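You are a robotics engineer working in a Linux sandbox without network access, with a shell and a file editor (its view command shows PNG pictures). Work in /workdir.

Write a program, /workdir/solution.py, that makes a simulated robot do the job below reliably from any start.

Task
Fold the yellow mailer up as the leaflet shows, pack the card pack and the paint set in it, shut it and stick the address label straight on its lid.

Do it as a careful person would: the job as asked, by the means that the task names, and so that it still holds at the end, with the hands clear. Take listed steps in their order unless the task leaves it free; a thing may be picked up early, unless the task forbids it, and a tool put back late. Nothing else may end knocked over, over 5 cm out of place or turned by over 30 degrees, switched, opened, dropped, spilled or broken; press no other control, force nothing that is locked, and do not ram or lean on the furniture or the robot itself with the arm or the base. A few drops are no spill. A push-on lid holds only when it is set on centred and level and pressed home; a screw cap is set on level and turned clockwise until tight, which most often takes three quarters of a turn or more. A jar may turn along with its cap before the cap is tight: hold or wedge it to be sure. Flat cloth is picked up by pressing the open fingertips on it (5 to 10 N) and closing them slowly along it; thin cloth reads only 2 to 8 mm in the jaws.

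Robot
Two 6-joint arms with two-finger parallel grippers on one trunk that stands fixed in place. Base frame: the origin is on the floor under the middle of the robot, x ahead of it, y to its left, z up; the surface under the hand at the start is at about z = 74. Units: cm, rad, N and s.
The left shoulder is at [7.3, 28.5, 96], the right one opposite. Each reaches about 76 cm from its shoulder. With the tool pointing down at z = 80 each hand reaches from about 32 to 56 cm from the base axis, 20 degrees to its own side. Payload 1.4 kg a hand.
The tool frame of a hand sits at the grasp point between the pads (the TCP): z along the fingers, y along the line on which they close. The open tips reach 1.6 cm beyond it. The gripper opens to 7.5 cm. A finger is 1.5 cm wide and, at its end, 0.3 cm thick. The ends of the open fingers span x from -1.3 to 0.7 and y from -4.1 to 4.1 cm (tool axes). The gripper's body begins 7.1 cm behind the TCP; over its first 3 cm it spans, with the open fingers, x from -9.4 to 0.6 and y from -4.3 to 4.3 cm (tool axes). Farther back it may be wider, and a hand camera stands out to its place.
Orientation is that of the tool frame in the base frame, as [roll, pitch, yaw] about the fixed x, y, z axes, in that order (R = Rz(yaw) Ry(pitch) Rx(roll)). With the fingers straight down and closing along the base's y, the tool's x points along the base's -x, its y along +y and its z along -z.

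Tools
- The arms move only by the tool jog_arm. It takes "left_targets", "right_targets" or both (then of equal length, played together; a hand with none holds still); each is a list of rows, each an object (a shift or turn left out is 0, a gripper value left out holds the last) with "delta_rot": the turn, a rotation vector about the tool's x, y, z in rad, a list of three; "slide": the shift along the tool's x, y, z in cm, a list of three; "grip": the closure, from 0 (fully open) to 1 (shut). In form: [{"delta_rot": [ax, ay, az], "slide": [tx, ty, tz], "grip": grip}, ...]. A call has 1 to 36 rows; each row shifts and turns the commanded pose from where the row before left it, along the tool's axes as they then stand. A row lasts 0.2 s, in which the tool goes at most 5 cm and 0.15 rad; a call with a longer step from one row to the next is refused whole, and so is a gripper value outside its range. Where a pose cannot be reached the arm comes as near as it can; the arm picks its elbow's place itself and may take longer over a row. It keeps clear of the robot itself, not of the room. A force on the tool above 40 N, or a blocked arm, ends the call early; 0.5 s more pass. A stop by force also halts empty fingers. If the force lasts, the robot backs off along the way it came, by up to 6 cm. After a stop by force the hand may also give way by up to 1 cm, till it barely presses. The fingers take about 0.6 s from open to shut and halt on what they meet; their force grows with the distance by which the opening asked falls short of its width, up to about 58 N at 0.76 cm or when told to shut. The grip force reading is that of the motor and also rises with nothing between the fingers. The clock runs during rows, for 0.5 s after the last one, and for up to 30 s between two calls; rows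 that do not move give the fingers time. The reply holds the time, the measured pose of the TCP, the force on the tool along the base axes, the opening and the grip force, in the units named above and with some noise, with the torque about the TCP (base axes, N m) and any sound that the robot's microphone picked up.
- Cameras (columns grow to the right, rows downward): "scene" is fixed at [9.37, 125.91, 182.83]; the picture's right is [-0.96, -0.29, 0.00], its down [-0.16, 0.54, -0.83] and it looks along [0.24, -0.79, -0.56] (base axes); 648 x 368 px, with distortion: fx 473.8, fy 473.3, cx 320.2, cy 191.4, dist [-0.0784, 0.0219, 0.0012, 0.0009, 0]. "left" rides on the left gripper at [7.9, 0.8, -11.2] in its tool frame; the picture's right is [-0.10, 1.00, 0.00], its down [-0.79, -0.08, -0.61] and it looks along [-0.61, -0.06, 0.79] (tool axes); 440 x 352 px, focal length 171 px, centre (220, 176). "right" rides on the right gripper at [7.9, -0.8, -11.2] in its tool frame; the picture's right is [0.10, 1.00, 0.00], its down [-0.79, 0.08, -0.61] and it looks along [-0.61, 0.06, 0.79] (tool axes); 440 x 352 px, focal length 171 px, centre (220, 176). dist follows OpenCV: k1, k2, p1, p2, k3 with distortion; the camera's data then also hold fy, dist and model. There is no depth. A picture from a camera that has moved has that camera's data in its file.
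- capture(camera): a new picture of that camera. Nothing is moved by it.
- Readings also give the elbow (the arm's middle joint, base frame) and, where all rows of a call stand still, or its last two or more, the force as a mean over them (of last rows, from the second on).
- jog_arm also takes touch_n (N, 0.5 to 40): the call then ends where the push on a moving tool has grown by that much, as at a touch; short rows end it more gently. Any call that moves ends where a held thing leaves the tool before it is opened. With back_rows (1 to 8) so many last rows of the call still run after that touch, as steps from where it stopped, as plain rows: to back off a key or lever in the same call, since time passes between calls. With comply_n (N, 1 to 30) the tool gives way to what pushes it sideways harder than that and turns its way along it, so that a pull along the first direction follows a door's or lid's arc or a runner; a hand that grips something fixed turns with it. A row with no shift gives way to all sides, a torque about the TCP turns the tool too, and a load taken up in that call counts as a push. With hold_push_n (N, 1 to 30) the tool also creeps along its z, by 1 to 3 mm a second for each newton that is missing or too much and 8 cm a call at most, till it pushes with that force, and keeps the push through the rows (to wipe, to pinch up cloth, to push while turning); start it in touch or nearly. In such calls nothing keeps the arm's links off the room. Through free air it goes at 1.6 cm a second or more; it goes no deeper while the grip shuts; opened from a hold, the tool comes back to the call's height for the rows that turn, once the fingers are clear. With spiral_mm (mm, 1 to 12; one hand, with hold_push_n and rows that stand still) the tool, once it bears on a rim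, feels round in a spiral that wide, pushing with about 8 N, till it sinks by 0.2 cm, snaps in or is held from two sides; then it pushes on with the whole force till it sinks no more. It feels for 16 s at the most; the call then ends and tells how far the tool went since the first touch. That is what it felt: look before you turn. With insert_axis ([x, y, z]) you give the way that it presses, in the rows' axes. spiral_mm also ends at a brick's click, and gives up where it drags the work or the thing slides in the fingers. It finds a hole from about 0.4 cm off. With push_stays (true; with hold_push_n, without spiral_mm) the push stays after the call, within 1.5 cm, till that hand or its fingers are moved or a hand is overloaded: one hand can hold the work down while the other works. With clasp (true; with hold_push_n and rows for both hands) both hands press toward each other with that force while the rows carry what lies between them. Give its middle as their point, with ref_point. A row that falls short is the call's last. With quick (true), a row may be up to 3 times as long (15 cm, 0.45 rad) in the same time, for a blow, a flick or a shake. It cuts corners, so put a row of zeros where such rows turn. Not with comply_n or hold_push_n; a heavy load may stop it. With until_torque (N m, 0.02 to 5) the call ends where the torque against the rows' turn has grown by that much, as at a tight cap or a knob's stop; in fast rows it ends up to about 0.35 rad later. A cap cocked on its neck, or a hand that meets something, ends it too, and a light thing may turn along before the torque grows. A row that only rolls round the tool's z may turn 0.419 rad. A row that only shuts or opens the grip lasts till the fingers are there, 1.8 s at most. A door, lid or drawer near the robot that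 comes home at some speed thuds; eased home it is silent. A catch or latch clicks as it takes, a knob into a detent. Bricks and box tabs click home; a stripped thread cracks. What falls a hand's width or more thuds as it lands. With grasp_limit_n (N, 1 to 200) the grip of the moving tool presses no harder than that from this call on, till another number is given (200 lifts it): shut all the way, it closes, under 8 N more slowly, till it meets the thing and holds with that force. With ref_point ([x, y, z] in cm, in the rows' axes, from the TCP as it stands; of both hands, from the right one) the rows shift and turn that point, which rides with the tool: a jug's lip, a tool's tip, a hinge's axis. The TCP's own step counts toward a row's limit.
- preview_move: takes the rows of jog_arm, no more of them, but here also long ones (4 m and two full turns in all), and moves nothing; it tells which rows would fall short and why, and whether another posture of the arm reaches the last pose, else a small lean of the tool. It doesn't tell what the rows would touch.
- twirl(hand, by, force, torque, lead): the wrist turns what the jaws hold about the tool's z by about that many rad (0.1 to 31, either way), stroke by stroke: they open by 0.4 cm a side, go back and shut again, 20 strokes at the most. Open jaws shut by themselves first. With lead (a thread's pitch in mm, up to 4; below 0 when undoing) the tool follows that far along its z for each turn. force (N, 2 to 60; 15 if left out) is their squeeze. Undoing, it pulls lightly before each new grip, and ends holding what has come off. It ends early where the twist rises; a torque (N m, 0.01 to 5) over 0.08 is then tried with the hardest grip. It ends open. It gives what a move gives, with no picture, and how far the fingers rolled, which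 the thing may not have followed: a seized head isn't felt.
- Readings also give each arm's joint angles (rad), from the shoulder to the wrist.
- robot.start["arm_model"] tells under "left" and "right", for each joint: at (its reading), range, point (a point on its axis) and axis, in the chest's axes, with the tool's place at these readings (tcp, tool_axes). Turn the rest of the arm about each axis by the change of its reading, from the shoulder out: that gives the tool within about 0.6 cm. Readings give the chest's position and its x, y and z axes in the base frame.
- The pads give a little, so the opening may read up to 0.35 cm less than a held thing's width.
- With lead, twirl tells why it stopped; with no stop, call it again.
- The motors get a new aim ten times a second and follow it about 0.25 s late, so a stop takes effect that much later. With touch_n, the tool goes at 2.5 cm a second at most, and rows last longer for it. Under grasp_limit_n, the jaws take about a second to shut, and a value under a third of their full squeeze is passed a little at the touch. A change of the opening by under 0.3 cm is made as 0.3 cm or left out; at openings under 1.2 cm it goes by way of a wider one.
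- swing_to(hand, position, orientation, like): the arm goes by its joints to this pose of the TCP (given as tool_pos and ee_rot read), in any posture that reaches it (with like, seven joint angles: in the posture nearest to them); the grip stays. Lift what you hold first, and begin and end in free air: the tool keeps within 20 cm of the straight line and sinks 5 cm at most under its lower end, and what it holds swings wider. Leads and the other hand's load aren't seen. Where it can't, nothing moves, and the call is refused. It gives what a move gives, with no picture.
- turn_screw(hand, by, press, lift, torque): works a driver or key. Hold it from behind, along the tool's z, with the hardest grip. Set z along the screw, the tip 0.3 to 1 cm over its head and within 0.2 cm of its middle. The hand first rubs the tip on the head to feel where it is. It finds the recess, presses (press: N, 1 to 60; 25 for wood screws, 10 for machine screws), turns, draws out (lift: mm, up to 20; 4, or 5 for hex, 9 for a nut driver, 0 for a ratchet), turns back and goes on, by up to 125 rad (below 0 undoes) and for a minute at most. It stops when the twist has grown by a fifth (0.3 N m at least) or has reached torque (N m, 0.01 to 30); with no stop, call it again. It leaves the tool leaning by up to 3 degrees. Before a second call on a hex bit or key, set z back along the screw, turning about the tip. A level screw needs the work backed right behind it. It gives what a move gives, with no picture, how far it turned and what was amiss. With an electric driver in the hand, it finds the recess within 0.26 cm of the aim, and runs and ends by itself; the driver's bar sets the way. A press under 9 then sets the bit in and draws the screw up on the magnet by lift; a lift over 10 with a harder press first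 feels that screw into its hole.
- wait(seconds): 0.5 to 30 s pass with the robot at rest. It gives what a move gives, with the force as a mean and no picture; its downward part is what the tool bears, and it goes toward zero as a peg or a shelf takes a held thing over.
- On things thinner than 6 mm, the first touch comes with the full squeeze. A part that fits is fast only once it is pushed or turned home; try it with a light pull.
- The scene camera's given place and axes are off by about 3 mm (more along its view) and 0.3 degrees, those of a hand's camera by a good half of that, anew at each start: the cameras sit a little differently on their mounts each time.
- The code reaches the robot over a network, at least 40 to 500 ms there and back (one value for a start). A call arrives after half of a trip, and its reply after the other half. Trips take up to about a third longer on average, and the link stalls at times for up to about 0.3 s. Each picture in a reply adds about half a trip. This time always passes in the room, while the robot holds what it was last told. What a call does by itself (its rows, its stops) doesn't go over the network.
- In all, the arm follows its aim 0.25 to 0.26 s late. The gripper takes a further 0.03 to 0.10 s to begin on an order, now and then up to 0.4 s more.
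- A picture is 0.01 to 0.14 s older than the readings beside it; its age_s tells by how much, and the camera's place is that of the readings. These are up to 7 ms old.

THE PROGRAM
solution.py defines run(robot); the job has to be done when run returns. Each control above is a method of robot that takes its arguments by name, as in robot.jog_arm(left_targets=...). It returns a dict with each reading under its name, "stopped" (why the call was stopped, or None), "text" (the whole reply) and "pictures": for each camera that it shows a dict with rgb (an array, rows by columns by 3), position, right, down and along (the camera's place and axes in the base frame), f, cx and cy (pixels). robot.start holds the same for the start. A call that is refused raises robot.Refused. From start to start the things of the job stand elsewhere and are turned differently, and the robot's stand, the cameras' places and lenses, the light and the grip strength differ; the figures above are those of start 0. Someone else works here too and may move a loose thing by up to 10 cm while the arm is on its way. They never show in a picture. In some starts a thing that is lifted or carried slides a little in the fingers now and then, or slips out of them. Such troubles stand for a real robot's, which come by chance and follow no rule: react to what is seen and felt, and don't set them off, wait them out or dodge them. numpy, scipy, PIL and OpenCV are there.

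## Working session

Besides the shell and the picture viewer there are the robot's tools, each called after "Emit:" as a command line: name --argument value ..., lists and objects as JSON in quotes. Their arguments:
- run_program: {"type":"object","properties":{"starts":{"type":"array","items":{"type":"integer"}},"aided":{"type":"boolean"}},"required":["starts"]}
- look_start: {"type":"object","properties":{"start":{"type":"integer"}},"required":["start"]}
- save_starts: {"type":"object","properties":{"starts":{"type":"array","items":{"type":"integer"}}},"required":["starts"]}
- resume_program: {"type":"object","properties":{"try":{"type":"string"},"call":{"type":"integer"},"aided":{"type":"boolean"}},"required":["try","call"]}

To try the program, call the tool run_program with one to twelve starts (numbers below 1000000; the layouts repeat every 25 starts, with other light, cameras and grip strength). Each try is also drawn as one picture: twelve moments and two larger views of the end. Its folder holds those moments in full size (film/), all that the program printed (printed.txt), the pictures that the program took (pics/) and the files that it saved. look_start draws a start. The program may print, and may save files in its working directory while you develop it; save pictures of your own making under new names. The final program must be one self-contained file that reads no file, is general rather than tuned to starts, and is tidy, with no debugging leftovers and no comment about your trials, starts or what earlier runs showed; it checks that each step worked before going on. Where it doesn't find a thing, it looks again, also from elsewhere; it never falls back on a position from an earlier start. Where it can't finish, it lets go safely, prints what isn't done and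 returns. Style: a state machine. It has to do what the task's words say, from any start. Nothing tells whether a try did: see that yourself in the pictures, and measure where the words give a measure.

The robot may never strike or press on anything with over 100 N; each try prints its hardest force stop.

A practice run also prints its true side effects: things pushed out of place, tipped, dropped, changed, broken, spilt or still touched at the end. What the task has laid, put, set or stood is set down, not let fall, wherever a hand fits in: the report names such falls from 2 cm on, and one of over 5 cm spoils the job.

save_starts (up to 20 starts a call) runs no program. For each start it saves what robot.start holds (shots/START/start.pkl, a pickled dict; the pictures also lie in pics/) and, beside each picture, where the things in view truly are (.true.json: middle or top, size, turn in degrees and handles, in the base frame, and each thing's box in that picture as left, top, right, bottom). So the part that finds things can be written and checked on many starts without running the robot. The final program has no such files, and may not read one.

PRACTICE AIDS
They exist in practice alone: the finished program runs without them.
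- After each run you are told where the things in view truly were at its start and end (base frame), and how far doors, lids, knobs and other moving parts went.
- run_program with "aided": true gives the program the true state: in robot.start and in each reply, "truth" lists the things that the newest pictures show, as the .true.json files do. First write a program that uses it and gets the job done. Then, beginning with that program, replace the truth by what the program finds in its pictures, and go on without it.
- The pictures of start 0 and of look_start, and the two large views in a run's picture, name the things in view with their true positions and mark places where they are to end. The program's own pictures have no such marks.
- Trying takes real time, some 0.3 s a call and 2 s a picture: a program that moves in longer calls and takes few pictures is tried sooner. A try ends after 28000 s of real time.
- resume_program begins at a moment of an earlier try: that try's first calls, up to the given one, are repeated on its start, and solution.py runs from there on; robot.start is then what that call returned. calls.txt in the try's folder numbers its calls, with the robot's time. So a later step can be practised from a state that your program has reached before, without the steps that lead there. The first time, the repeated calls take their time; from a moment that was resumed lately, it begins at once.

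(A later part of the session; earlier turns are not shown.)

```bash
cd /workdir; cat src/c_see.py
```

```text
# ---------------------------------------------------------------- pictures

def ramp(value, low, high):
    return np.clip((value - low) / (high - low), 0, 1)


def climb(score, x, steps, rounds):
    """Pattern search for the highest score, halving the steps each round."""
    x, best = np.array(x, float), score(x)
    for step in np.multiply.outer(0.5 ** np.arange(rounds), np.r_[np.diag(steps), -np.diag(steps)]):
        for _ in range(12):
            before = best
            for move in step:
                value = score(x + move)
                if value > best:
                    x, best = x + move, value
            if best == before:
                break
    return x, best


class View:
    """A picture, its camera's pose, and how far that pose may be off (rad, cm)."""

    def __init__(self, picture, camera, doubt=(0.003, 0.08)):
        self.picture, self.camera, self.doubt = picture, camera, doubt
        self.rgb = cv2.GaussianBlur(picture['rgb'].astype(np.float32), (0, 0), 0.5)
        r, g, b = cv2.split(self.rgb)
        self.yellow = np.maximum(np.minimum(r, g) - b, 0)
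        self.card = ramp(self.yellow / (g + 10), 0.36, 0.48)
        dark = (g - r < 0.13 * g + 5) & (b - r < 0.35 * r + 8) & (self.card == 0) & (r + g < np.where(r > 1.15 * g, 130, 220))
        self.dark = cv2.morphologyEx(dark.astype(np.float32), cv2.MORPH_OPEN, np.ones((4, 4)))
        self.clear = self.unblocked = 1 - cv2.dilate(self.dark, np.ones((5, 5)))

    def project(self, points):
        lens = self.picture
        local = apply(inv(self.camera), points)
        xy = local[..., :2] / np.maximum(local[..., 2:], 0.3)
        if 'dist' in lens:
            k1, k2, p1, p2 = lens['dist'][:4]
            r = np.minimum(np.sum(xy * xy, -1, keepdims=True), 2)
            xy = xy * (1 + k1 * r + k2 * r * r + 2 * (xy @ (p2, p1))[..., None]) + r * (p2, p1)
        return xy * (lens['f'], lens.get('fy', lens['f'])) + (lens['cx'] - 0.5, lens['cy'] - 0.5)

    @staticmethod
    def at(layer, pixels):
        return map_coordinates(layer, [pixels[..., 1], pixels[..., 0]], order=1, prefilter=False)

    def cover(self, shapes):
        """The pixels that convex shapes, each given by its corners, cover."""
        mask = np.zeros(self.card.shape, np.uint8)
        for corners in np.clip(self.project(shapes) * 8, -3e4, 3e4).round().astype(np.int32):
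            cv2.fillConvexPoly(mask, cv2.convexHull(corners), 1, shift=3)
        return mask

    def total(self, layer, shapes):
        mask = self.cover(shapes)
        return cv2.mean(layer, mask)[0] * cv2.countNonZero(mask)

    def ignore(self, shapes):
        """Take no notice of the pixels that some shapes cover."""
        hidden = self.cover(shapes)
        self.dark, self.clear = np.maximum(self.dark, hidden), self.clear * (1 - hidden)

    @cached_property
    def card_votes(self):
        return (2 * self.card - 1) * (1 - self.dark)

    @cached_property
    def halves(self):
        """At half size: the card's tone (1 where it lies flat), where there is card, and what is clear."""
        yellow, card, clear = (cv2.resize(layer, None, fx=0.5, fy=0.5, interpolation=cv2.INTER_AREA)
                               for layer in (self.yellow, self.card, self.clear))
        level = float(np.quantile(np.r_[yellow[card * clear > 0.9], 120], 0.8))
        return np.minimum(yellow / level, 1.15) * np.minimum(2 * card + 0.3, 1), card, clear


# ---------------------------------------------------------------- following the mailer

def edge_marks():
    """Marks along the panels' edges and the base's slots: panel, place, outward normal, crease (or -1)."""
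    marks = []
    for index, (name, (parent, _, _, outline)) in enumerate(PANELS.items()):
        for a, b in zip(outline, np.roll(outline, -1, 0)):
            length = np.linalg.norm(b - a)
            normal = np.cross(vec(*(b - a), 0) / length, Z)
            for t in np.arange(0.35, length - 0.3, 0.5):
                x, y = a + (b - a) * t / length
                beyond = beside_panels((vec(x, y, 0) + 0.03 * normal)[None, None])[:, 0] < 0
                other = NAMES[beyond.argmax()] if beyond.any() else None
                crease = -1 if other is None else index if other == parent else NAMES.index(other)
                notch, tab = y < -11 and abs(x) < 1.3, abs(x) > 21.9 and 1.9 < abs(y) < 4.4
                if not notch and not tab:
                    marks.append((index, (x, y, CARD / 2), normal, crease, beyond.argmax()))
    for s, t, edge, y in product((1, -1), (1, -1), (1, -1), (2.4, 2.9, 3.4, 3.9)):
        marks.append((0, (8.65 * s - 0.21 * edge, t * y, CARD / 2), edge * X, -1, 0))
    return map(np.array, zip(*marks))


def lineage(name):
    return [] if name is None else [name] + lineage(PANELS[name][0])


OWNER, MARK, OUTWARD, ON_CREASE, NEIGHBOUR = edge_marks()
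ON_SLOT = (OWNER == 0) & (ON_CREASE < 0) & (np.abs(MARK[:, 1]) < 5)
RIM_OVER = ON_SLOT * np.where(MARK[:, 0] > 0, NAMES.index(('rim', 1)), NAMES.index(('rim', -1)))
CARRIES = np.array([[name in lineage(other) for other in NAMES] for name in NAMES])
CORNERS = np.array([np.resize(np.c_[outline, np.full(len(outline), CARD / 2)], (10, 3)) for *_, outline in PANELS.values()])
Edges = namedtuple('Edges', 'points pixels normals length alone')


def sight_lines(frames, eye, points):
    """For each panel and point: whether the line of sight meets the panel, and how far behind it the point is."""
    eye, local = in_frames(frames, eye[None]), in_frames(frames, points)
    above, below = eye[..., 2] - CARD / 2, local[..., 2] - CARD / 2
    share = above / np.where(np.abs(above - below) < 1e-6, 1e-6, above - below)
    return (share > 0) & (beside_panels(eye + (local - eye) * share[..., None]) < 0.1), -below * np.sign(above)


def edges_in(view, mailers, marks):
    """How marks appear to a camera, for several states of the mailer.

    A hidden mark has no length; one that is `alone` has no card next to it in the picture."""
    frames, eye = np.array([mailer.frames for mailer in mailers]), view.camera[:3, 3]
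    bends = np.array([[mailer.angles[name] for name in NAMES] + [90] for mailer in mailers])
    R, origin = frames[..., :3, :3][:, OWNER[marks]], frames[..., :3, 3][:, OWNER[marks]]
    points, outward = (np.einsum('hnij,nj->hni', R, v[marks]) for v in (MARK, OUTWARD))
    face = np.sign(np.sum((eye - origin) * R[..., 2], -1, keepdims=True) - CARD / 2)
    points, run = points + origin + face * R[..., 2] * CARD / 2, face * np.cross(R[..., 2], outward)
    pixels = view.project(points)
    along = view.project(points + 0.5 * run) - pixels
    length = np.linalg.norm(along, axis=-1) + 1e-6
    met, behind = sight_lines(frames, eye, points)
    shown = (apply(inv(view.camera), points)[..., 2] > 2) & ~np.any(met & (behind > 0.2), 1)
    shown &= (np.abs(bends[:, ON_CREASE[marks]]) > 35) & (bends[:, RIM_OVER[marks]] < 60)
    sight = (eye - points) / np.linalg.norm(eye - points, axis=-1, keepdims=True)
    creased = frames[..., :3, 2][:, np.where(ON_CREASE < 0, OWNER, NEIGHBOUR)[marks]]
    shown = shown * ramp(np.minimum(*(np.abs(np.sum(sight * normal, -1)) for normal in (R[..., 2], creased))), 0.08, 0.3)
    shown = shown * np.where(face[..., 0] * R[..., 2, 2] < -0.2, 0.5, 1)
    aside = np.cross(run, sight)
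    alone = ~sight_lines(frames, eye, points + 0.5 * aside / np.linalg.norm(aside, axis=-1, keepdims=True))[0].any(1)
    return Edges(points, pixels, along[..., ::-1] * (-1, 1) / length[..., None], np.minimum(length, 6) * shown,
                 alone | ON_SLOT[marks])


def contrast(view, edges, offsets, reach):
    """Step in yellow across edges at offsets (px), its level, whether card lies as it should, and no robot."""
    def layer(values, by):
        return view.at(values, edges.pixels[..., None, :] + (offsets + by)[:, None] * edges.normals[..., None, :])

    inner, outer, within, beyond = (layer(view.yellow, -reach), layer(view.yellow, reach),
                                    layer(view.card, -2), layer(view.card, 2))
    card = np.where(edges.alone[..., None], within * (1 - 0.9 * beyond),
                    np.maximum(within, beyond) * (1 + np.minimum(within, beyond)) / 2)
    return np.abs(inner - outer), np.maximum(inner, outer) + 15, card, layer(view.clear, 0)


def support(views, mailers, marks):
    """How well pictures bear out the marks, and how well they could, for several states of the mailer."""
    found = possible = 0
    for view in views:
        edges = edges_in(view, mailers, marks)
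        step, level, card, clear = (a[..., 0] for a in contrast(view, edges, np.zeros(1), 2))
        votes = card * (1.3 * ramp(step / level, 0.05, 0.25) + 0.7) - 1
        found, possible = found + np.sum(votes * clear * edges.length, 1), possible + np.sum(clear * edges.length, 1)
    return found, possible


def footprint(view, outlines):
    """The pixels, at half size, of a convex solid whose outlines are given in the camera's frame."""
    lens, mask = view.picture, np.zeros(view.halves[0].shape, np.uint8)
    along = np.roll(outlines, -1, 1) - outlines
    crossings = outlines + along * np.clip((0.5 - outlines[..., 2:]) / (along[..., 2:] + 1e-9), 0, 1)
    points = np.r_[outlines, crossings].reshape(-1, 3)
    points = points[points[:, 2] > 0.49]
    if len(points):
        pixels = (points[:, :2] / points[:, 2:] * lens['f'] + (lens['cx'], lens['cy'])) / 2 - 0.5
        cv2.fillConvexPoly(mask, cv2.convexHull((pixels * 8).round().astype(np.int32)), 1, shift=3)
    return mask > 0


def paint(view, frames, which, canvas=None):
    """Add panels to a canvas of nearness and tone: upright faces are darker, and cut edges darker still."""
    lens, shape = view.picture, view.halves[0].shape
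    down, right = ((2 * np.arange(n, dtype=np.float32) + 1 - lens[c]) / lens['f'] for n, c in zip(shape, ('cy', 'cx')))
    nearness, tone = canvas = np.zeros((2, *shape), np.float32) if canvas is None else canvas.copy()
    for index in np.flatnonzero(which):
        M = inv(view.camera) @ frames[index]
        corners, normal = apply(M, CORNERS[index]), M[:3, 2] * -np.sign(M[:3, 2] @ M[:3, 3] + CARD / 2)
        faces = np.array([corners + normal * CARD / 2, corners - normal * CARD / 2])
        a, b, c = (normal / (normal @ corners[0])).tolist()
        far, near = (1 / np.maximum((corners[:, 2].max(), corners[:, 2].min()), 0.5)).tolist()
        plane = np.clip(a * right + (b * down[:, None] + c), far, near)
        shown = footprint(view, faces) & (plane > nearness)
        nearness[shown] = plane[shown]
        tone[shown] = np.where(footprint(view, faces[:1])[shown], 0.72 + view.camera[:3, :3] @ normal @ (-0.1, 0, 0.26), 0.4)
    return canvas


def mismatch(view, tone):
    """The steps that are left in a picture when a painting is taken from it; soft shadows count for little."""
    def steps(layer):
        return cv2.norm(layer[1:], layer[:-1], cv2.NORM_L1) + cv2.norm(layer[:, 1:], layer[:, :-1], cv2.NORM_L1)

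    seen, card, clear = view.halves
    rest = (seen - tone) * clear
    coarse, fine = (cv2.GaussianBlur(layer, (0, 0), 0.7) for layer in (rest, rest * card * (tone > 0)))
    return 0.17 * steps(cv2.pyrDown(coarse)) + 0.11 * steps(fine)


def scan(views, mailer, name, expected, former, spread):
    """A flap's likeliest angle and its doubt. It is near the expected angle, or else on the way from its former one."""
    low = max(min(expected, former) - 3.5 * spread, -60 if kind(name) == 'front ear' else -14)
    high = min(max(expected, former) + 3.5 * spread, 172)
    angles = expected + 4 * np.arange(min((low - expected) // 4, 0), max((high - expected) // 4, 0) + 1)
    mailers, moving = [mailer.but({name: angle}) for angle in angles], CARRIES[NAMES.index(name)]
    lowest = np.array([apply(other.frames, CORNERS)[moving, :, 2].min() for other in mailers])
    costs = np.zeros(len(angles))
    for view in views:
        still = paint(view, mailer.frames, ~moving)
        mismatches = [mismatch(view, paint(view, other.frames, moving, still)[1]) for other in mailers]
        far = np.linalg.norm(apply(mailer.flap(name), 3 * Y) - view.camera[:3, 3])
        costs += min(far / 20, 2) * (mismatches - 0.05 * support([view], mailers, moving[OWNER])[0])
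    costs += 15 * np.maximum(min(TABLE - 0.1, lowest.max()) - lowest, 0)
    prior = (1 + ((angles - expected) / spread) ** 2 / 3) ** -2 + 0.012 * ((angles - former) * (angles - expected) <= 0)
    odds = prior * np.exp(-4 * np.arcsinh((costs - costs.min()) / 4))
    best = np.average(angles, weights=odds * (np.abs(angles - angles[odds.argmax()]) < 5))
    return best, np.sqrt(np.average((angles - best) ** 2, weights=odds))


def match(view, mailer, reach):
    """Marks that find an edge within reach (px): panels, points, misses (px), their gradients and weights."""
    edges = Edges(*(a[0] for a in edges_in(view, [mailer], slice(None))))
    offsets = np.arange(-reach, reach + 0.1, 0.5)
    step, level, card, clear = contrast(view, edges, offsets, 1)
    rows = np.arange(len(step))
    best = np.clip(np.argmax(step / level.max(1)[:, None] * card * clear * (1 - 0.5 * (offsets / reach) ** 2), 1), 1, len(offsets) - 2)
    a, b, c = (step[rows, best + k] for k in (-1, 0, 1))
    misses = offsets[best] + np.clip((c - a) / (4 * np.maximum(2 * b - a - c, 1e-3)), -0.5, 0.5)
    slopes = np.stack([np.sum((view.project(edges.points + 0.1 * axis) - edges.pixels) * edges.normals, 1) * 10
                       for axis in (X, Y, Z)], 1)
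    noise = np.hypot(0.5, np.where(ON_CREASE < 0, 0.06, 0.15) * np.linalg.norm(slopes, axis=1))
    weights = ramp(b / level[rows, best], 0.06, 0.3) * (card * clear)[rows, best] * edges.length / 16 / noise ** 2
    weights /= 1 + (misses / np.maximum(2 * noise, reach / 3)) ** 2
    used = weights > 0
    return OWNER[used], edges.points[used], misses[used], slopes[used], weights[used]


def snap(views, mailer, spreads, slide, reaches):
    """Fit the mailer, and the cameras within their doubt, to the edges. Also gives the fit's information matrix."""
    prior = np.r_[0.1 * slide, slide, slide, np.radians(spreads), np.repeat([view.doubt for view in views], 3)]
    total, first = np.zeros(len(prior)), 3 + len(NAMES)
    for reach in reaches:
        flaps = mailer.frames @ CREASES
        normal, pull = np.diag(prior ** -2.0), -total / prior ** 2
        for i, view in enumerate(views):
            owners, points, misses, slopes, weights = match(view, mailer, reach)
            R, eye = view.camera[:3, :3], view.camera[:3, 3]
            J = np.zeros((len(points), len(prior)))
            J[:, :3] = np.c_[np.cross(points - mailer.place[:3, 3], slopes)[:, 2], slopes[:, :2]]
            J[:, 3:first] = CARRIES.T[owners] * np.sum(
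                np.cross(points[:, None] - flaps[:, :3, 3], slopes[:, None]) * flaps[:, :3, 0], -1)
            J[:, first + 6 * i:][:, :6] = -np.c_[np.cross(points - eye, slopes) @ R, slopes @ R]
            normal, pull = normal + J.T * weights @ J, pull + J.T @ (weights * misses)
        x = np.linalg.solve(normal, pull)
        total += x
        place = flat_pose(*mailer.place[:2, 3] + x[1:3], yaw_of(mailer.place) + np.degrees(x[0]))
        mailer = Mailer(place, {name: mailer.angles[name] + np.degrees(d) for name, d in zip(NAMES, x[3:])})
        for view, change in zip(views, x[first:].reshape(-1, 6)):
            view.camera = view.camera @ twist(change)
    return mailer, normal


def silhouette(views, mailer):
    shapes = apply(mailer.frames, CORNERS)
    return sum(view.total(view.card_votes, shapes) for view in views)


def best_place(score, spots, yaws, step):
    """The highest scoring (x, y, yaw), sought from the best of some spots for each of some yaws."""
    starts = [max(((*spot, yaw) for spot in spots), key=score) for yaw in yaws]
    tops = sorted((climb(score, x, (step, step, 8), 2) for x in starts), key=lambda found: found[1])[-3:]
    return max((climb(score, x, (step / 4, step / 4, 2), 3) for x, _ in tops), key=lambda found: found[1])


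def search(views, mailer, spots, yaws):
    """The mailer in the place where its outline covers most card and least else."""
    x, _ = best_place(lambda x: silhouette(views, mailer.but({'place': flat_pose(*x)})), spots, yaws, 3)
    return mailer.but({'place': flat_pose(*x)})


def agreement(views, mailer):
    """How well pictures bear out the mailer's edges; about 0.4 when it is right."""
    found, possible = support(views, [mailer], slice(None))
    return found[0] / (possible[0] + 60)


def overlap(views, mailer):
    """The share of card within the mailer's outline, less its share just outside; about 0.9 when it is right."""
    sums = np.array([(50.0, 50), (0, 50)])
    for view in views:
        _, card, clear = view.halves
        inside = (paint(view, mailer.frames, np.ones(len(NAMES)))[0] > 0).astype(np.uint8)
        masks = inside, cv2.dilate(inside, np.ones((21, 21))) - inside
        sums += [(np.sum(mask * clear * card), np.sum(mask * clear)) for mask in masks]
    return np.subtract(*sums[:, 0] / sums[:, 1])


def locate(views, mailer, spreads, reaches):
    """The mailer in the place that its edges show; its flaps may be off by their spreads, but stay as they are."""
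    return mailer.but({'place': snap(views, mailer, np.minimum(spreads, 8), 1.0, reaches)[0].place})


def track(views, mailer, former, spreads):
    """The mailer as pictures show it, and the doubt left in each flap's angle, from a guess and its former state."""
    cameras, guesses, doubts = [view.camera for view in views], [], np.zeros(len(NAMES))

    def misplaced(x):
        return mailer.but({'place': mailer.place @ flat_pose(*x, 0)})

    shift = climb(lambda x: silhouette(views, misplaced(x)) - 30 * x @ (x * (1, 1, 0.1)), np.zeros(3), (1, 1, 3), 3)[0]
    for guess in [mailer] + [misplaced(shift)] * int(np.abs(shift * (1, 1, 0.3)).max() > 0.4):
        for view, camera in zip(views, cameras):
            view.camera = camera
        guess = locate(views, guess, spreads, (12, 8, 5, 4))
        guesses.append((agreement(views, guess), guess, [view.camera for view in views]))
    _, guess, fitted = max(guesses, key=lambda found: found[0])
    for _ in range(3):
        for view, camera in zip(views, fitted):
            view.camera = camera
        before = guess
        for index, name in enumerate(NAMES):
            if spreads[index] > 3:
                angle, doubts[index] = scan(views, guess, name, mailer.angles[name], former.angles[name], spreads[index])
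                guess = guess.but({name: angle})
        if max(abs(guess.angles[name] - before.angles[name]) for name in NAMES) < 7:
            break
        for view, camera in zip(views, cameras):
            view.camera = camera
        guess = locate(views, guess, np.minimum(spreads, 4), (10, 7, 5, 4))
        fitted = [view.camera for view in views]
    return guess, doubts


def find_camera(view, mailer, rough):
    """Correct a camera's pose by the mailer as it is known. Gives the information matrix of that pose."""
    start, view.doubt = view.camera, (0.1, 3)

    def score(x):
        view.camera = start @ twist(np.r_[x, 0, 0, 0])
        return view.total(view.card_votes, apply(mailer.frames, CORNERS))

    if rough:
        score(climb(score, np.zeros(3), (0.04, 0.04, 0.04), 3)[0])
    return snap([view], mailer, np.full(len(NAMES), 0.01), 0.001, (16, 12, 8, 5, 3, 3, 3)[0 if rough else 2:])[1][-6:, -6:]


# ---------------------------------------------------------------- calibrating the arms

# A hand's joints, and its camera's mount, pose in the mailer's frame and that pose's weights.
Sighting = namedtuple('Sighting', 'side q mount camera weights')
ERROR_SPREADS = np.r_[[0.05] * 6, [0.003] * 3, [0.15] * 3, [0.01] * 3, [0.4] * 3, 0.001, 0.001, 0.001, 0.003, 0.004, 0.003]


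def camera_pose(side, q, errors, mount, load=0.0):
    return true_pose(side, q, errors, load) @ twist(errors[6:12]) @ mount


def sighting(side, q, mount, view, mailer, rough):
    """What a view of the flat mailer tells about a camera, or None if it does not fit."""
    information = find_camera(view, mailer, rough)
    found, possible = support([view], [mailer], slice(None))
    if found[0] < max(0.15 * possible[0], 60):
        return None
    spread = np.linalg.inv(information) + np.diag(np.repeat((0.002, 0.03), 3) ** 2)
    return Sighting(side, q, mount, inv(mailer.place) @ view.camera, np.linalg.cholesky(np.linalg.inv(spread)).T)


def fit_errors(sightings, place, errors):
    """The mailer's place and both arms' errors that explain the sightings, and how badly each of them fits."""
    spreads = np.tile(ERROR_SPREADS, 2)

    def unpack(x):
        return flat_pose(*x[:3]), dict(zip((1, -1), USUAL_ERRORS + (x[3:] * spreads).reshape(2, -1)))

    def misses(x):
        place, errors = unpack(x)
        gaps = np.array([inv(place @ s.camera) @ camera_pose(s.side, s.q, errors[s.side], s.mount) for s in sightings])
        gaps = np.c_[rotvec(gaps[:, :3, :3]), gaps[:, :3, 3]]
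        return np.r_[np.einsum('nij,nj->ni', [s.weights for s in sightings], gaps).ravel(), x[3:]]

    x = np.r_[place[:2, 3], yaw_of(place), np.ravel([errors[side] - USUAL_ERRORS for side in (1, -1)]) / spreads]
    fit = least_squares(misses, x, loss='soft_l1', f_scale=2, max_nfev=12)
    return *unpack(fit.x), np.sqrt(np.mean(fit.fun[:-len(spreads)].reshape(-1, 6) ** 2, 1))
```

```bash
cd /workdir; sed -n 1,270p src/d_fold.py
```

```text
# ---------------------------------------------------------------- working flaps

# A way to do something: the hand, its (pose, opening, mailer) at key moments, its settings, its cost.
Way = namedtuple('Way', 'hand keys settings cost')
WIDTH = {name: ((outline - crease[:2]) @ away[:2]).max() for name, (_, crease, away, outline) in PANELS.items()}
INSET, ROOT, GAPE, FLIPPED = 1.0, 1.5, 4.6, 21
ALONG = {'front': (-4.5, 4.5, -7, 7), 'back ear': (0, 1, -1), 'inner': (0, 2, -2)}    # where to take hold of a flap
SIDE_PARTS = ('outer', 'rim', 'inner', 'front ear', 'back ear')
SPRUNG_BACK = (52, 40, 62)    # outer wall, rim and inner wall after a roll, unless the tabs hold them
HEEL, LOOSE = vec(0.6, 0, -7.2), 1.3    # the heel in the tool's frame; an opening that does not squeeze a side wall
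WALL_HOLDS = [(3.4, 48), (2, 48), (0.8, 48), (2, 42), (0.2, 42), (3.4, 55), (1.6, 55)]    # place along the wall, slant
# Tries at the tabs: the heel's force, its place along and across the wall, and where the back wall is led meanwhile.
SEATINGS = [(26, 3.4, 0.3, 91), (29, 3.4, -0.4, 91), (31, 4.3, 0.3, 88), (31, 3.4, -0.8, 94), (32, 4.3, -0.4, 90), (32, 2.6, 0, 97)]
LENGTH = {name: np.ptp(outline @ away[1::-1]) for name, (_, _, away, outline) in PANELS.items()}
YIELD = 0.0135    # N m that bend one centimetre of a crease for good


def span(begin, end, step):
    return np.linspace(begin, end, int(abs(end - begin) / step) + 2)


def unfold(mailer, story):
    """The states that a list of changes (flap angles, or 'place') leads through."""
    for change in story:
        mailer = mailer.but(change)
        yield mailer


def between(a, b, t):
    return Mailer(blend(a.place, b.place, t), {name: a.angles[name] * (1 - t) + b.angles[name] * t for name in NAMES})


def milestones(mailer, story):
    """The states of a story from its start on, with one more between every two."""
    states = [mailer, *unfold(mailer, story)]
    return states + [between(a, b, 0.5) for a, b in zip(states, states[1:])]


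def outward(flap):
    """The direction off a flap's outer face, but level where that would lead down."""
    return unit(np.maximum(-flap[:3, 2], (-1, -1, 0)))


def bearing(M, opening, force):
    """Target that bears down with the heel of the hand."""
    return Target(M, opening, np.r_[-force * Z, np.cross(M[:3, :3] @ HEEL / 100, -force * Z)])


def hover(M, height=5.5):
    """A pose drawn back a little along the fingers, and raised."""
    return shifted(back_off(M, 3), height * Z)


def grasp(name, stance, depth):
    """Tool pose in a flap's frame with so much of the flap between the fingers."""
    along, slant, facing = stance
    R = turn(X, -90) @ turn(Y, slant) @ aim(-Z, facing * X)
    return tip_at(R, (along, max(WIDTH[name] - depth, ROOT) + 0.6 * abs(sind(slant)), 0))


class Folder(Looker):
    """The ways of getting hold of a flap and bending it."""

    rests = None    # where the creases would spring back to while a flap is held
    setbacks = 0    # how often the present state has failed; it makes a choice less strict and less fixed

    def choose(self, ways, touching, what, partner=None):
        """The way with the most room for its cost; room beyond 2 cm counts for little.

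        The other arm is taken to be parked, unless it is busy or its way is given as `partner`."""
        def score(room, cost):
            return np.minimum(np.minimum(room, 1.6 + 0.2 * room), 2.8) - cost - 2 * (room < 0)

        best, best_score, least = None, -np.inf, -0.25 * self.setbacks
        for hand in dict.fromkeys(way.hand for way in ways):
            mine = [way for way in ways if way.hand is hand]
            other = self.other(hand)
            balls = other.balls(None if other.busy else other.parking) if partner is None else partner
            poses = np.array([[key[0] for key in way.keys] for way in mine])
            costs = np.array([way.cost for way in mine]) + self.random.uniform(0, 0.3 * self.setbacks, len(mine))
            rooms = hand.room(poses).min(1)
            order = np.argsort(-score(rooms, costs), kind='stable')
            for i in range(0, len(order), 12):
                some = [k for k in order[i:i + 12] if rooms[k] > least and score(rooms[k], costs[k]) > best_score]
                if not some:
                    continue
                keys = [key for k in some for key in mine[k].keys]
                gaps = self.clearance(hand, poses[some].reshape(-1, 4, 4), np.array([key[1] for key in keys]),
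                                      np.array([key[2].frames for key in keys]), touching, balls)
                for k, room in zip(some, np.minimum(rooms[some], gaps.reshape(len(some), -1).min(1))):
                    if room > least and score(room, costs[k]) > best_score:
                        best, best_score = mine[k], score(room, costs[k])
        if best is None:
            raise NoRoom('no room to ' + what)
        return best._replace(cost=2.8 - best_score)

    def arrive(self, way):
        """Bring a hand to the first pose of a way and look at the mailer from there."""
        other = self.other(way.hand)
        self.expect(not self.astray, 'something has been moved')
        if not other.busy:
            self.park(other)
        self.travel(way.hand, *way.keys[0][:2])
        before = self.mailer.place
        self.look()
        shift, angle = distance(before, self.mailer.place)
        self.expect(shift < 2 and angle < 0.12, 'the mailer has moved')
        self.expect(not self.astray, 'something has been moved')
        self.bent.update(name for name in NAMES if np.ptp([key[2].angles[name] for key in way.keys]) > 3)

    # -- raising a flap from the table

    def astride(self, name, stance, inset, lean, opening):
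        """Jaws astride a crease, one fingertip on the card `inset` inside it, leaning inward about that tip."""
        along, slant, facing = stance
        frame = self.mailer.flap(name, 0)
        R = frame[:3, :3] @ turn(X, lean) @ turn(Y, slant) @ aim(-Z, facing * X)
        return tip_at(R, apply(frame, (along, -inset, CARD / 2 + 0.4 * abs(sind(slant)))), facing * opening / 2)

    def pinning(self, name, stance, inset, lean, opening, force=18):
        return pressing(self.astride(name, stance, inset, lean, opening), opening, -force * Z, stance[2] * opening / 2)

    def plan_flip(self, name):
        ways = []
        for lean in (48, 42, 36, 30):
            raised = self.mailer.but({name: lean})
            for stance in product(ALONG[kind(name)], (0, 12, -12, 25, -25), (1, -1)):
                at = partial(self.astride, name, stance, INSET, opening=OPEN)
                keys = [(shifted(at(0), 5 * Z), OPEN, self.mailer), (at(0), OPEN, self.mailer), (at(lean), OPEN, raised)]
                toward_ear = kind(name) == 'inner' and stance[0] * name[1] < 0
                cost = abs(abs(stance[1]) - 12) * LENGTH[name] / 320 + (48 - lean) / 12 + 0.6 * toward_ear
                ways += [Way(hand, keys, (stance, lean), cost) for hand in self.hands.values()]
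        return self.choose(ways, ['table', name], 'flip a flap')

    def flip(self, name, way, dip):
        """Pin the card with one finger, catch the flap's edge with the other and tip the hand over.

        The hand begins `dip` degrees the other way, so that the outer finger bears on the table."""
        hand, (stance, lean) = way.hand, way.settings
        rest = self.mailer.angles[name]
        inset = INSET if rest > 8 else min(INSET, (OPEN - WIDTH[name]) / 2 + 0.1)
        at = partial(self.pinning, name, stance, inset)
        reach = WIDTH[name] * cosd(rest) + inset
        asked = reach - 2.4
        self.move(hand, Target(shifted(at(-3, OPEN).pose, 0.7 * Z), OPEN))
        self.settle(hand)
        self.move(hand, at(-3, OPEN, force=0), at(-dip, OPEN), speed=0.7)
        self.play({hand: [at(-dip, reach)._replace(opening=asked)]}, grasp_limit_n=13)
        self.clench(hand)
        caught = hand.opening
        self.play({hand: [at(a, max(caught - a / 35, asked))._replace(opening=asked) for a in span(-1, lean, 3.5)]})
        hand.target = hand.target._replace(opening=hand.opening)
        self.move(hand, at(lean - 12, OPEN, force=4), Target(shifted(at(5, OPEN).pose, 5 * Z)), spin=0.14)
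        self.mailer = self.mailer.but({name: max(rest + 8, FLIPPED)})

    def clench(self, hand):
        """Wait until closing jaws stand still."""
        for _ in range(4):
            before = hand.opening
            self.wait(0.5)
            if abs(hand.opening - before) < 0.06:
                return

    # -- pinching a flap that stands off the table

    def around(self, name, stance, depth, angle):
        """Half-open jaws, set for a flap at `angle`, round its edge as it stands.

        Gives the pose clear of the edge, the pose with the outer finger on it, and how deep it is in the jaws."""
        flap = self.mailer.flap(name, angle)
        edge = apply(self.mailer.flap(name), (0, WIDTH[name], -CARD / 2))
        depth = min(depth, (edge[2] - TABLE - 0.35 - 0.6 * abs(sind(stance[1]))) / max(flap[2, 1], 0.1))
        M = shifted(flap @ grasp(name, stance, depth), edge - apply(flap, (0, WIDTH[name], -GAPE / 2)))
        gap = GAPE / 2 - min((angle - self.mailer.angles[name]) / 30, 1.1)
        return shifted(M, gap * outward(flap)), M, depth

    def plan_pinch(self, name, hands, alongs, stories, depth=2.4, slants=(0, 12, -12, 25, -25), bends=(0, 18, 35, 47, 57)):
        """A stance in which to pinch a flap, and then to lead it through one of the stories."""
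        ways = []
        for bend in (0,) if name in self.locked else bends:
            angle = self.mailer.angles[name] + bend
            plots = [milestones(self.mailer.but({name: angle}), story) for story in stories]
            for stance in product(alongs, slants, (1, -1)):
                M, _, deep = self.around(name, stance, depth, angle)
                hold = grasp(name, stance, deep)
                for rank, states in enumerate(plots):
                    keys = [(back_off(M, deep + 3.5), GAPE, self.mailer), (M, GAPE, self.mailer)]
                    keys += [(state.flap(name) @ hold, CARD, state) for state in states]
                    cost = abs(stance[1]) / 60 + (bend / 50) ** 2 + 0.4 * rank
                    ways += [Way(hand, keys, (stance, depth, angle, stories[rank]), cost) for hand in hands]
        return self.choose(ways, ['table', name], 'pinch a flap')

    def pinch(self, name, way):
        hand, (stance, depth, angle, _) = way.hand, way.settings
        self.arrive(way)
        clear, M, depth = self.around(name, stance, depth, angle)
        self.move(hand, back_off(clear, depth + 2), clear)
        self.settle(hand, 0.2)
        flap, bend = self.mailer.flap(name, angle), max(angle - self.mailer.angles[name], 0)
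        near = depth * np.tan(np.radians(bend)) + 0.6
        closed = shifted(M, (near - GAPE) / 2 * flap[:3, 2])
        self.move(hand, M, Target(closed, near), speed=0.6)
        self.move(hand, Target(shifted(closed, bend / 80 * outward(flap)), 0), grasp_limit_n=12)
        self.rests = dict(self.mailer.angles)
        self.mailer = self.mailer.but({name: angle})
        self.grip(hand, name, grasp(name, stance, depth))

    # -- leading a pinched flap

    def grip(self, hand, name, hold):
        M = self.mailer.flap(name) @ hold
        self.move(hand, Target(M, 0), speed=0.7, grasp_limit_n=45)
        self.clench(hand)
        self.expect(0.12 < hand.opening < 0.8, 'the flap is not between the fingers')
        hand.busy = name, hold

    def bending(self, mailer, name, point, press):
        """Force and moment at a point of a flap that keep its creases bent.

        With `press`, the flap also has to hold the mailer down with that force."""
        screws, moments = [], []
        while name != 'base':
            angle, frame = mailer.angles[name], mailer.flap(name)
            give = 7 + 0.42 * abs(angle)
            self.rests[name] = np.clip(self.rests[name], angle - give, angle + give)
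            if name[0] != 'rim':
                screws.append(np.r_[np.cross(frame[:3, 0], point - frame[:3, 3]) / 100, frame[:3, 0]])
                moments.append(YIELD * LENGTH[name] * (angle - self.rests[name]) / give)
            name = PANELS[name][0]
        down = vec(0, 0, -press, 0, 0, 0)
        scale = vec(0.3, 0.3, 0, 0.04, 0.04, 0.04) if press else np.repeat((1, 0.04), 3)
        return down + scale * np.linalg.lstsq(np.array(screws) * scale, moments - np.array(screws) @ down, rcond=0.05)[0]

    def lead(self, hand, story, press=0):
        """Take the pinched flap through a story."""
        name, hold = hand.busy
        targets = []
        for state in unfold(self.mailer, story):
            shift, angle = distance(self.mailer.flap(name) @ hold, state.flap(name) @ hold)
            for t in span(0, 1, 1 / (max(angle / 0.07, shift / 1.2) + 0.1))[1:]:
                now = between(self.mailer, state, t)
                M = now.flap(name) @ hold
                targets.append(Target(M, 0, self.bending(now, name, M[:3, 3], press)))
            self.mailer = state
        self.move(hand, *targets)

    def relax(self, hand, names, press=0):
        """Ease the creases back to where they will rest, as far as the arm has room."""
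        (held, hold), rested = hand.busy, self.mailer.but({name: self.rests[name] for name in names})
        for share in (1, 0.75, 0.5, 0.25, 0):
            state = between(self.mailer, rested, share)
            if self.leeway(hand, (state.flap(held) @ hold)[None], CARD, state) > 0.3:
                break
        self.lead(hand, [state.angles], press)
        self.mailer = rested

    def let_go(self, hand):
        M, hand.busy = hand.target.pose, None
        self.move(hand, Target(M, 0), Target(M, 3), Target(M, 3))
        self.withdraw(hand, M)

    # -- dragging the mailer

    def crowding(self, places, margin):
        """How badly the mailer would lack a margin from what stands round it, at each of some places."""
        allowance = {'table': 99, 'trunk': 6, 'leaflet': margin - 0.7, 'feeder': -0.2 * margin}
        room = np.min([outside(obstacle, GRID + (TABLE + 0.5) * Z) + allowance.get(name, 0)
                       for name, obstacle in self.obstacles.items()], 0)
```

```bash
cd /workdir; sed -n 271,520p src/d_fold.py
```

```text
        frames, marks = inv(self.mailer.place) @ self.mailer.frames, np.flatnonzero(ON_CREASE < 0)[::4]
        outline = np.r_[apply(frames[OWNER[marks]], MARK[marks, None])[:, 0], np.unique(apply(frames, CORNERS).reshape(-1, 3), axis=0)]
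        cells = np.moveaxis(apply(places, outline)[..., :2] - GRID[0, 0, :2], -1, 0)
        lack = np.maximum(margin - map_coordinates(room, cells, order=1, mode='nearest', prefilter=False), 0) ** 2
        sides = [lack[..., outline[:, 0] * side > 0].max(-1) for side in (1, -1)]
        return sum(sides) + 3 * np.maximum(self.table_edge + 5.5 + 4 * min(margin, 0) - places[..., 0, 3], 0) ** 2

    def work_places(self):
        """Places for the mailer that differ from one another, the most promising first."""
        options = np.array(list(product(np.arange(34, 47), np.arange(-14, 15), np.arange(-120, -59, 5))), float)
        places = flat_pose(*options.T)
        costs = np.sum(((options - (39.5, 0, -90)) / (1.5, 5, 9)) ** 2, 1) + 0.4 * self.crowding(places, 3.5) + 9 * self.crowding(places, 0.5)
        for _ in range(16):
            best = costs.argmin()
            yield places[best]
            costs[np.all(np.abs(options - options[best]) < (1.5, 2.5, 7), 1)] = np.inf

    def slide_path(self, goal):
        """Places through which the mailer can slide to a goal."""
        origin, steps = vec(*goal[:2, 3], yaw_of(goal)) - (14, 24, 180), vec(2, 2, 10)
        cells = np.moveaxis(np.indices((17, 25, 37)), 0, -1)
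        places = flat_pose(*np.moveaxis(origin + steps * cells, -1, 0))
        tolls = np.array([self.crowding(layer, 1.5) for layer in places])
        moves = np.linalg.norm(np.moveaxis(np.indices((3, 3, 3)) - 1, 0, -1), axis=-1)
        to_go = np.where(np.all(cells == (7, 12, 18), -1), 0, 1e6)
        for _ in range(45):
            to_go = np.minimum(to_go, grey_erosion(to_go, structure=-moves, mode='nearest') + tolls)
        here = vec(*self.mailer.place[:2, 3], origin[2] + (yaw_of(self.mailer.place) - origin[2]) % 360)
        cell, path = np.clip(np.round((here - origin) / steps), 0, cells[-1, -1, -1]).astype(int), []
        while to_go[tuple(cell)] > 0:
            costs = np.pad(to_go, 1, constant_values=1e7)[tuple(slice(i, i + 3) for i in cell)] + moves + 1e7 * (moves == 0)
            cell = cell + np.unravel_index(costs.argmin(), moves.shape) - 1
            path.append(places[tuple(cell)])
        return path[::-2][::-1] or [goal]

    def plan_drag(self, name, path):
        """A pinch on a flap that takes the mailer along as much of a path as it can."""
        counts = sorted({int(np.ceil(len(path) * share)) for share in (1, 0.7, 0.45, 0.2)}, reverse=True)
        stories = [[{'place': M} for M in path[:n] + path[n - 1:n] * (len(path) - n)] for n in counts]
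        way = self.plan_pinch(name, self.hands.values(), ALONG[kind(name)][:2], stories)
        return way._replace(cost=way.cost + 2 * np.mean([step['place'] is not M for step, M in zip(way.settings[-1], path)]))

    def imagine(self, mailer, plan, *arguments):
        """The way that a planning method would give with the mailer in another state, or None."""
        real, self.mailer = self.mailer, mailer
        try:
            return plan(*arguments)
        except NoRoom:
            return None
        finally:
            self.mailer = real

    # -- holding the mailer down

    def plan_hold(self, hand, beside=None):
        """The heel on a finished side wall, or else shut fingers on the base, out of the way that the other hand will go."""
        side, partner, states = -hand.side, None, [self.mailer]
        if beside:
            poses, openings, mailers = zip(*beside.keys)
            partner, states = arm_balls(side, np.array(poses), np.array(openings)), states + list(mailers[::-2])
        if ('outer', side) in self.locked:
            touching, opening = [*product(SIDE_PARTS, [side]), 'table'], 3
            holds = [(self.over_wall(side, LOOSE, y, 0, slant), abs(slant - 48) / 20) for y, slant in WALL_HOLDS]
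        else:
            touching, opening = ['table'], 0
            holds = [(tip_at(aim(vec(ahead, inward * side, -1), turn(Z, roll) @ -X), apply(self.mailer.place, (x * side, y, 0.4))),
                      np.hypot(ahead, inward - 0.6) + 0.1 * x)
                     for x, y, ahead, inward, roll in product((3, 5.5), (-1, 2.2), (0, 0.3, 0.6), (0.3, 0.6, 0.9), range(-90, 91, 30))]
        ways = [Way(hand, [(hover(M), opening, self.mailer)] + [(shifted(M, opening / 3 * Z), opening, state) for state in states],
                    inv(self.mailer.place) @ M, cost) for M, cost in holds]
        return self.choose(ways, touching, 'hold the mailer down', partner=partner)

    def steadied(self, hand, plan, *arguments):
        """A way for a hand from a planning method, with the other hand holding the mailer clear of it."""
        holder = self.other(hand)
        holding, holder.busy = holder.busy, None
        try:
            beside = plan(*arguments)
        finally:
            holder.busy = holding
        if holding:
            with suppress(NoRoom):
                way = plan(*arguments)
                if way.cost < beside.cost + 0.4:
                    return way
            self.lift_off(holder)
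        try:
            way = self.plan_hold(holder, beside)
        except NoRoom:
            way = self.plan_hold(holder)
        self.arrive(way)
        M = self.mailer.place @ way.settings
        self.move(holder, hover(M, 4.5), hover(M, 0.7), shifted(M, 0.7 * Z), speed=1.5)
        self.hold(holder, M)
        return plan(*arguments)

    def hold(self, hand, M):
        """Press with shut fingers, or with open ones astride a wall; a squeeze would lever its tabs out."""
        if hand.target.opening:
            self.move(hand, Target(shifted(M, 0.4 * Z), LOOSE), Target(M, LOOSE), bearing(M, LOOSE, 14), loose=True)
        else:
            self.move(hand, M, pressing(M, 0, -16 * Z), loose=True, grasp_limit_n=12)
        hand.busy = True

    def lift_off(self, hand):
        if hand.busy:
            (M, opening, _), hand.busy = hand.target, None
            gape = Target(M, 3 * (hand.opening > 0.5))
            self.move(hand, Target(M, opening), gape, gape, hover(M, 0.7), hover(M), loose=True)

    # -- sweeping a flap round with shut fingers

    def behind(self, mailer, name, stance, spot):
        """Shut fingers that just touch the outer face of a flap, their tips near a spot of it."""
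        flap, index, (pointing, lean, roll) = mailer.flap(name), NAMES.index(name), stance
        away = outward(flap)
        R = aim(pointing - lean * away, turn(Z, roll) @ -X)
        upright = abs(flap[2, 0]) < 0.5
        radius = spot[1] - 0.06 * max(90 - mailer.angles[name], 0) * upright
        M, shifts = tip_at(R, apply(flap, (spot[0], radius, 0))), np.arange(0, 8, 0.05)
        balls = apply(M, HAND_BALLS[:FINGERS, :3]) + shifts[:, None, None] * away
        gaps = panel_gaps(mailer.frames[index], balls, index)[:, 0] - RADII[:FINGERS]
        return shifted(M, shifts[gaps.min(1) < 0].max(initial=0) * away)

    def swept(self, name, angle):
        """The mailer with a flap pushed to an angle; a wall gives a little when its ear is pushed."""
        parent = PANELS[name][0]
        give = np.clip((angle - 90) / 60, 0, 1) * {'base': 0, 'lid': 12 + self.mailer.angles['lid']}.get(parent, 8)
        return self.mailer.but({name: angle, parent: self.mailer.angles[parent] - give})

    def plan_sweep(self, name, hand, angle, spot):
        """An ear jams on the table if its wall is pushed over, so the fingers lean to touch it low down."""
        lean = 0.42 * (kind(name) == 'front ear' and 'front' not in self.locked)
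        states = [self.swept(name, a) for a in np.linspace(self.mailer.angles[name] - 14, angle, 5)]
        ways = []
        for ahead, inward, roll in product((0, 0.2, 0.4, 0.6), (0, 0.2, 0.4, 0.6), range(-90, 91, 30)):
            stance = vec(ahead, -inward * hand.side, -1), lean, roll
            keys = [(self.behind(state, name, stance, spot), 0, state) for state in states]
            halfway = [self.swept(name, a) for a in (40, 70, 95) if lean]
            stand_off = max((-apply(inv(state.flap(name)) @ self.behind(state, name, stance, spot), TIP * Z)[2]
                             for state in halfway), default=0)
            ways.append(Way(hand, [(shifted(keys[0][0], 5 * Z), 0, self.mailer)] + keys, (stance, spot, angle),
                            np.hypot(ahead, inward - 0.2) + (6 * max(stand_off - 0.4, 0) if lean else 0.6 * abs(sind(roll)))))
        return self.choose(ways, [name, 'table'], 'sweep a flap round')

    def sweep(self, name, way):
        hand, (stance, spot, angle) = way.hand, way.settings
        self.arrive(way)
        begin = self.mailer.angles[name]
        rest = max(0.58 * angle, begin)

        def at(a, rest):
            state = self.swept(name, a)
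            force = YIELD * LENGTH[name] * np.clip((a - rest) / (7 + 0.42 * a), 0, 1) / spot[1] * 100
            return pressing(self.behind(state, name, stance, spot), 0, force * state.flap(name)[:3, 2])

        start = at(begin - 14, begin)
        self.move(hand, shifted(start.pose, 4 * Z), start, *(at(a, begin) for a in span(begin, angle, 12)))
        self.wait(1)
        self.move(hand, *(at(a, rest) for a in span(angle, rest - 12, 18)[1:]), shifted(at(rest - 12, rest).pose, 6 * Z))

    # -- rolling a side wall over

    def cup(self, side, outer, bent, lean, slack, slant, y):
        """Jaws round a side wall: one fingertip on the inner wall, the other `slack` cm outside the outer wall."""
        rim = np.clip((bent - 135) * 1.3, 0, 90)
        mailer = self.mailer.but({('outer', side): outer, ('rim', side): rim, ('inner', side): bent - rim})
        R = mailer.flap(('outer', side), 0)[:3, :3] @ turn(X, -lean) @ turn(Y, slant * side) @ aim(-Z, side * X)
        touch = apply(mailer.flap(('inner', side)), (-y * side, 3.5, -CARD / 2))
        corner, across = mailer.flap(('rim', side))[:3, 3], side * R[:, 1]
        normal = -mailer.flap(('outer', side))[:3, 2]
        opening = max(across @ (touch - corner), normal @ (corner - touch) / -(normal @ across)) + CARD / 2 + slack
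        opening = np.clip(opening, 0.6, OPEN)
        return tip_at(R, touch, side * opening / 2), opening, mailer

    def cup_path(self, side, stance, step):
        (slant, lean), outer = stance, self.mailer.angles['outer', side]
        bent = self.mailer.angles['rim', side] + self.mailer.angles['inner', side]
        stages = np.array([(outer, bent - 22, lean, 1.5, slant, 0.5), (outer + 10, 88, lean, 0.6, slant, 0.5),
                           (74, 96, lean, 0, slant, 0.5), (89, 100, min(lean, 42), 0, slant, 0.5),
                           (89, 130, 24, 0, max(slant, 40), 1), (89, 150, 8, 0, max(slant, 44), 1.5)])
        keys = [self.cup(side, *(a * (1 - t) + b * t)) for a, b in zip(stages, stages[1:]) for t in np.arange(0, 1, step)]
        return [(back_off(keys[0][0], 5), keys[0][1], self.mailer)] + keys + [self.cup(side, *stages[-1])]

    def over_wall(self, side, opening, y, lift=0, slant=48):
        """Jaws deep over a rolled wall, the outer finger on it and the hand's heel `lift` cm over the rim."""
        z = 7.17 + lift + (HEEL[2] - TIP + 0.1) * cosd(slant) + HEEL[0] * sind(slant)
        R = self.mailer.flap(('outer', side), 0)[:3, :3] @ turn(Y, slant * side) @ aim(-Z, side * X)
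        return tip_at(R, apply(self.mailer.place, (side * (9.45 - opening / 2), y, z)))

    def plan_roll(self, hand, side):
        ways = []
        for stance in product((20, 28, 35, 42), (50, 42, 35)):
            keys = self.cup_path(side, stance, 1)
            keys.append((self.over_wall(side, 2.5, 3.4, 1.7), 2.5, keys[-1][2]))
            ways.append(Way(hand, keys, stance, abs(stance[0] - 35) / 50 + (50 - stance[1]) / 15))
        return self.choose(ways, ['table', *product(SIDE_PARTS, [side])], 'roll a side wall')

    def follow(self, hand, keys):
        """Take the fingertips along a path against the card's spring, pushing harder where they lag."""
        self.move(hand, *(Target(*key[:2]) for key in keys[:2]), grasp_limit_n=200)
        self.settle(hand, 0.2)
        force = np.zeros(3)
        for i in range(2, len(keys), 2):
            self.move(hand, *(pressing(M, opening, force) for M, opening, _ in keys[i:i + 2]), loose=True)
            lag = apply(hand.target.pose, TIP * Z) - hand.tip()
            self.expect(np.linalg.norm(lag) < 2.6, 'the card does not give way')
            force = np.clip(force + 2 * lag, (-3, -3, -7), (3, 3, 2))

    def roll(self, side, way):
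        """Stand the outer wall up, fold the inner wall down over the ears and squeeze it till the rim gives."""
        hand = way.hand
        self.arrive(way)
        self.follow(hand, self.cup_path(side, way.settings, 0.25))
        self.mailer = self.mailer.but(dict(zip(product(SIDE_PARTS, [side]), SPRUNG_BACK)))
        for _ in range(8):
            self.move(hand, *[pressing(self.over_wall(side, 1, 1.5, 1.8), 0, -5 * Z)] * 4, loose=True)
            if hand.opening < 1.05:
                return
        raise Trouble('the side wall does not close')

    def seat(self, hand, side):
        """Bend the rim with the heel of the hand, squeeze the tabs over their slots and press them in.

        A back wall that the other hand holds has to stand just short of the rim's end."""
        def press(opening, most):
            self.jaws(hand, opening)
            for _ in range(8):
                if -hand.target.push[2] < most - 2 and self.clicks == clicks:
                    self.play({hand: [bearing(M, opening, min(8 - hand.target.push[2], most))]})
            self.wait(0.5)

        clicks = self.clicks
        self.move(hand, Target(hand.pose, hand.opening), Target(hand.pose, 1.7), loose=True)
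        for most, y, aside, back in SEATINGS:
            if 'back' not in self.locked:
                self.lead(self.other(hand), [{'back': back}], press=9)
            M = shifted(self.over_wall(side, 1, y), aside * side * self.mailer.place[:3, 0])
            self.move(hand, Target(shifted(M, 1.4 * Z), 3.4), bearing(M, 3.4, 2), speed=0.6, loose=True)
            press(3.4, most)
            M = shifted(M, (0.3 - aside) * side * self.mailer.place[:3, 0])
            self.move(hand, bearing(M, 3.4, 1), loose=True)
            for opening in (1.02, 0, 1.6):
                if self.clicks == clicks:
                    press(opening, most)
                    self.expect(hand.opening > 0.5, 'the side wall is not between the fingers')
            self.move(hand, Target(M, 1.6), loose=True)
            if self.clicks > clicks:
                return
        raise Trouble('the tabs do not click')
```

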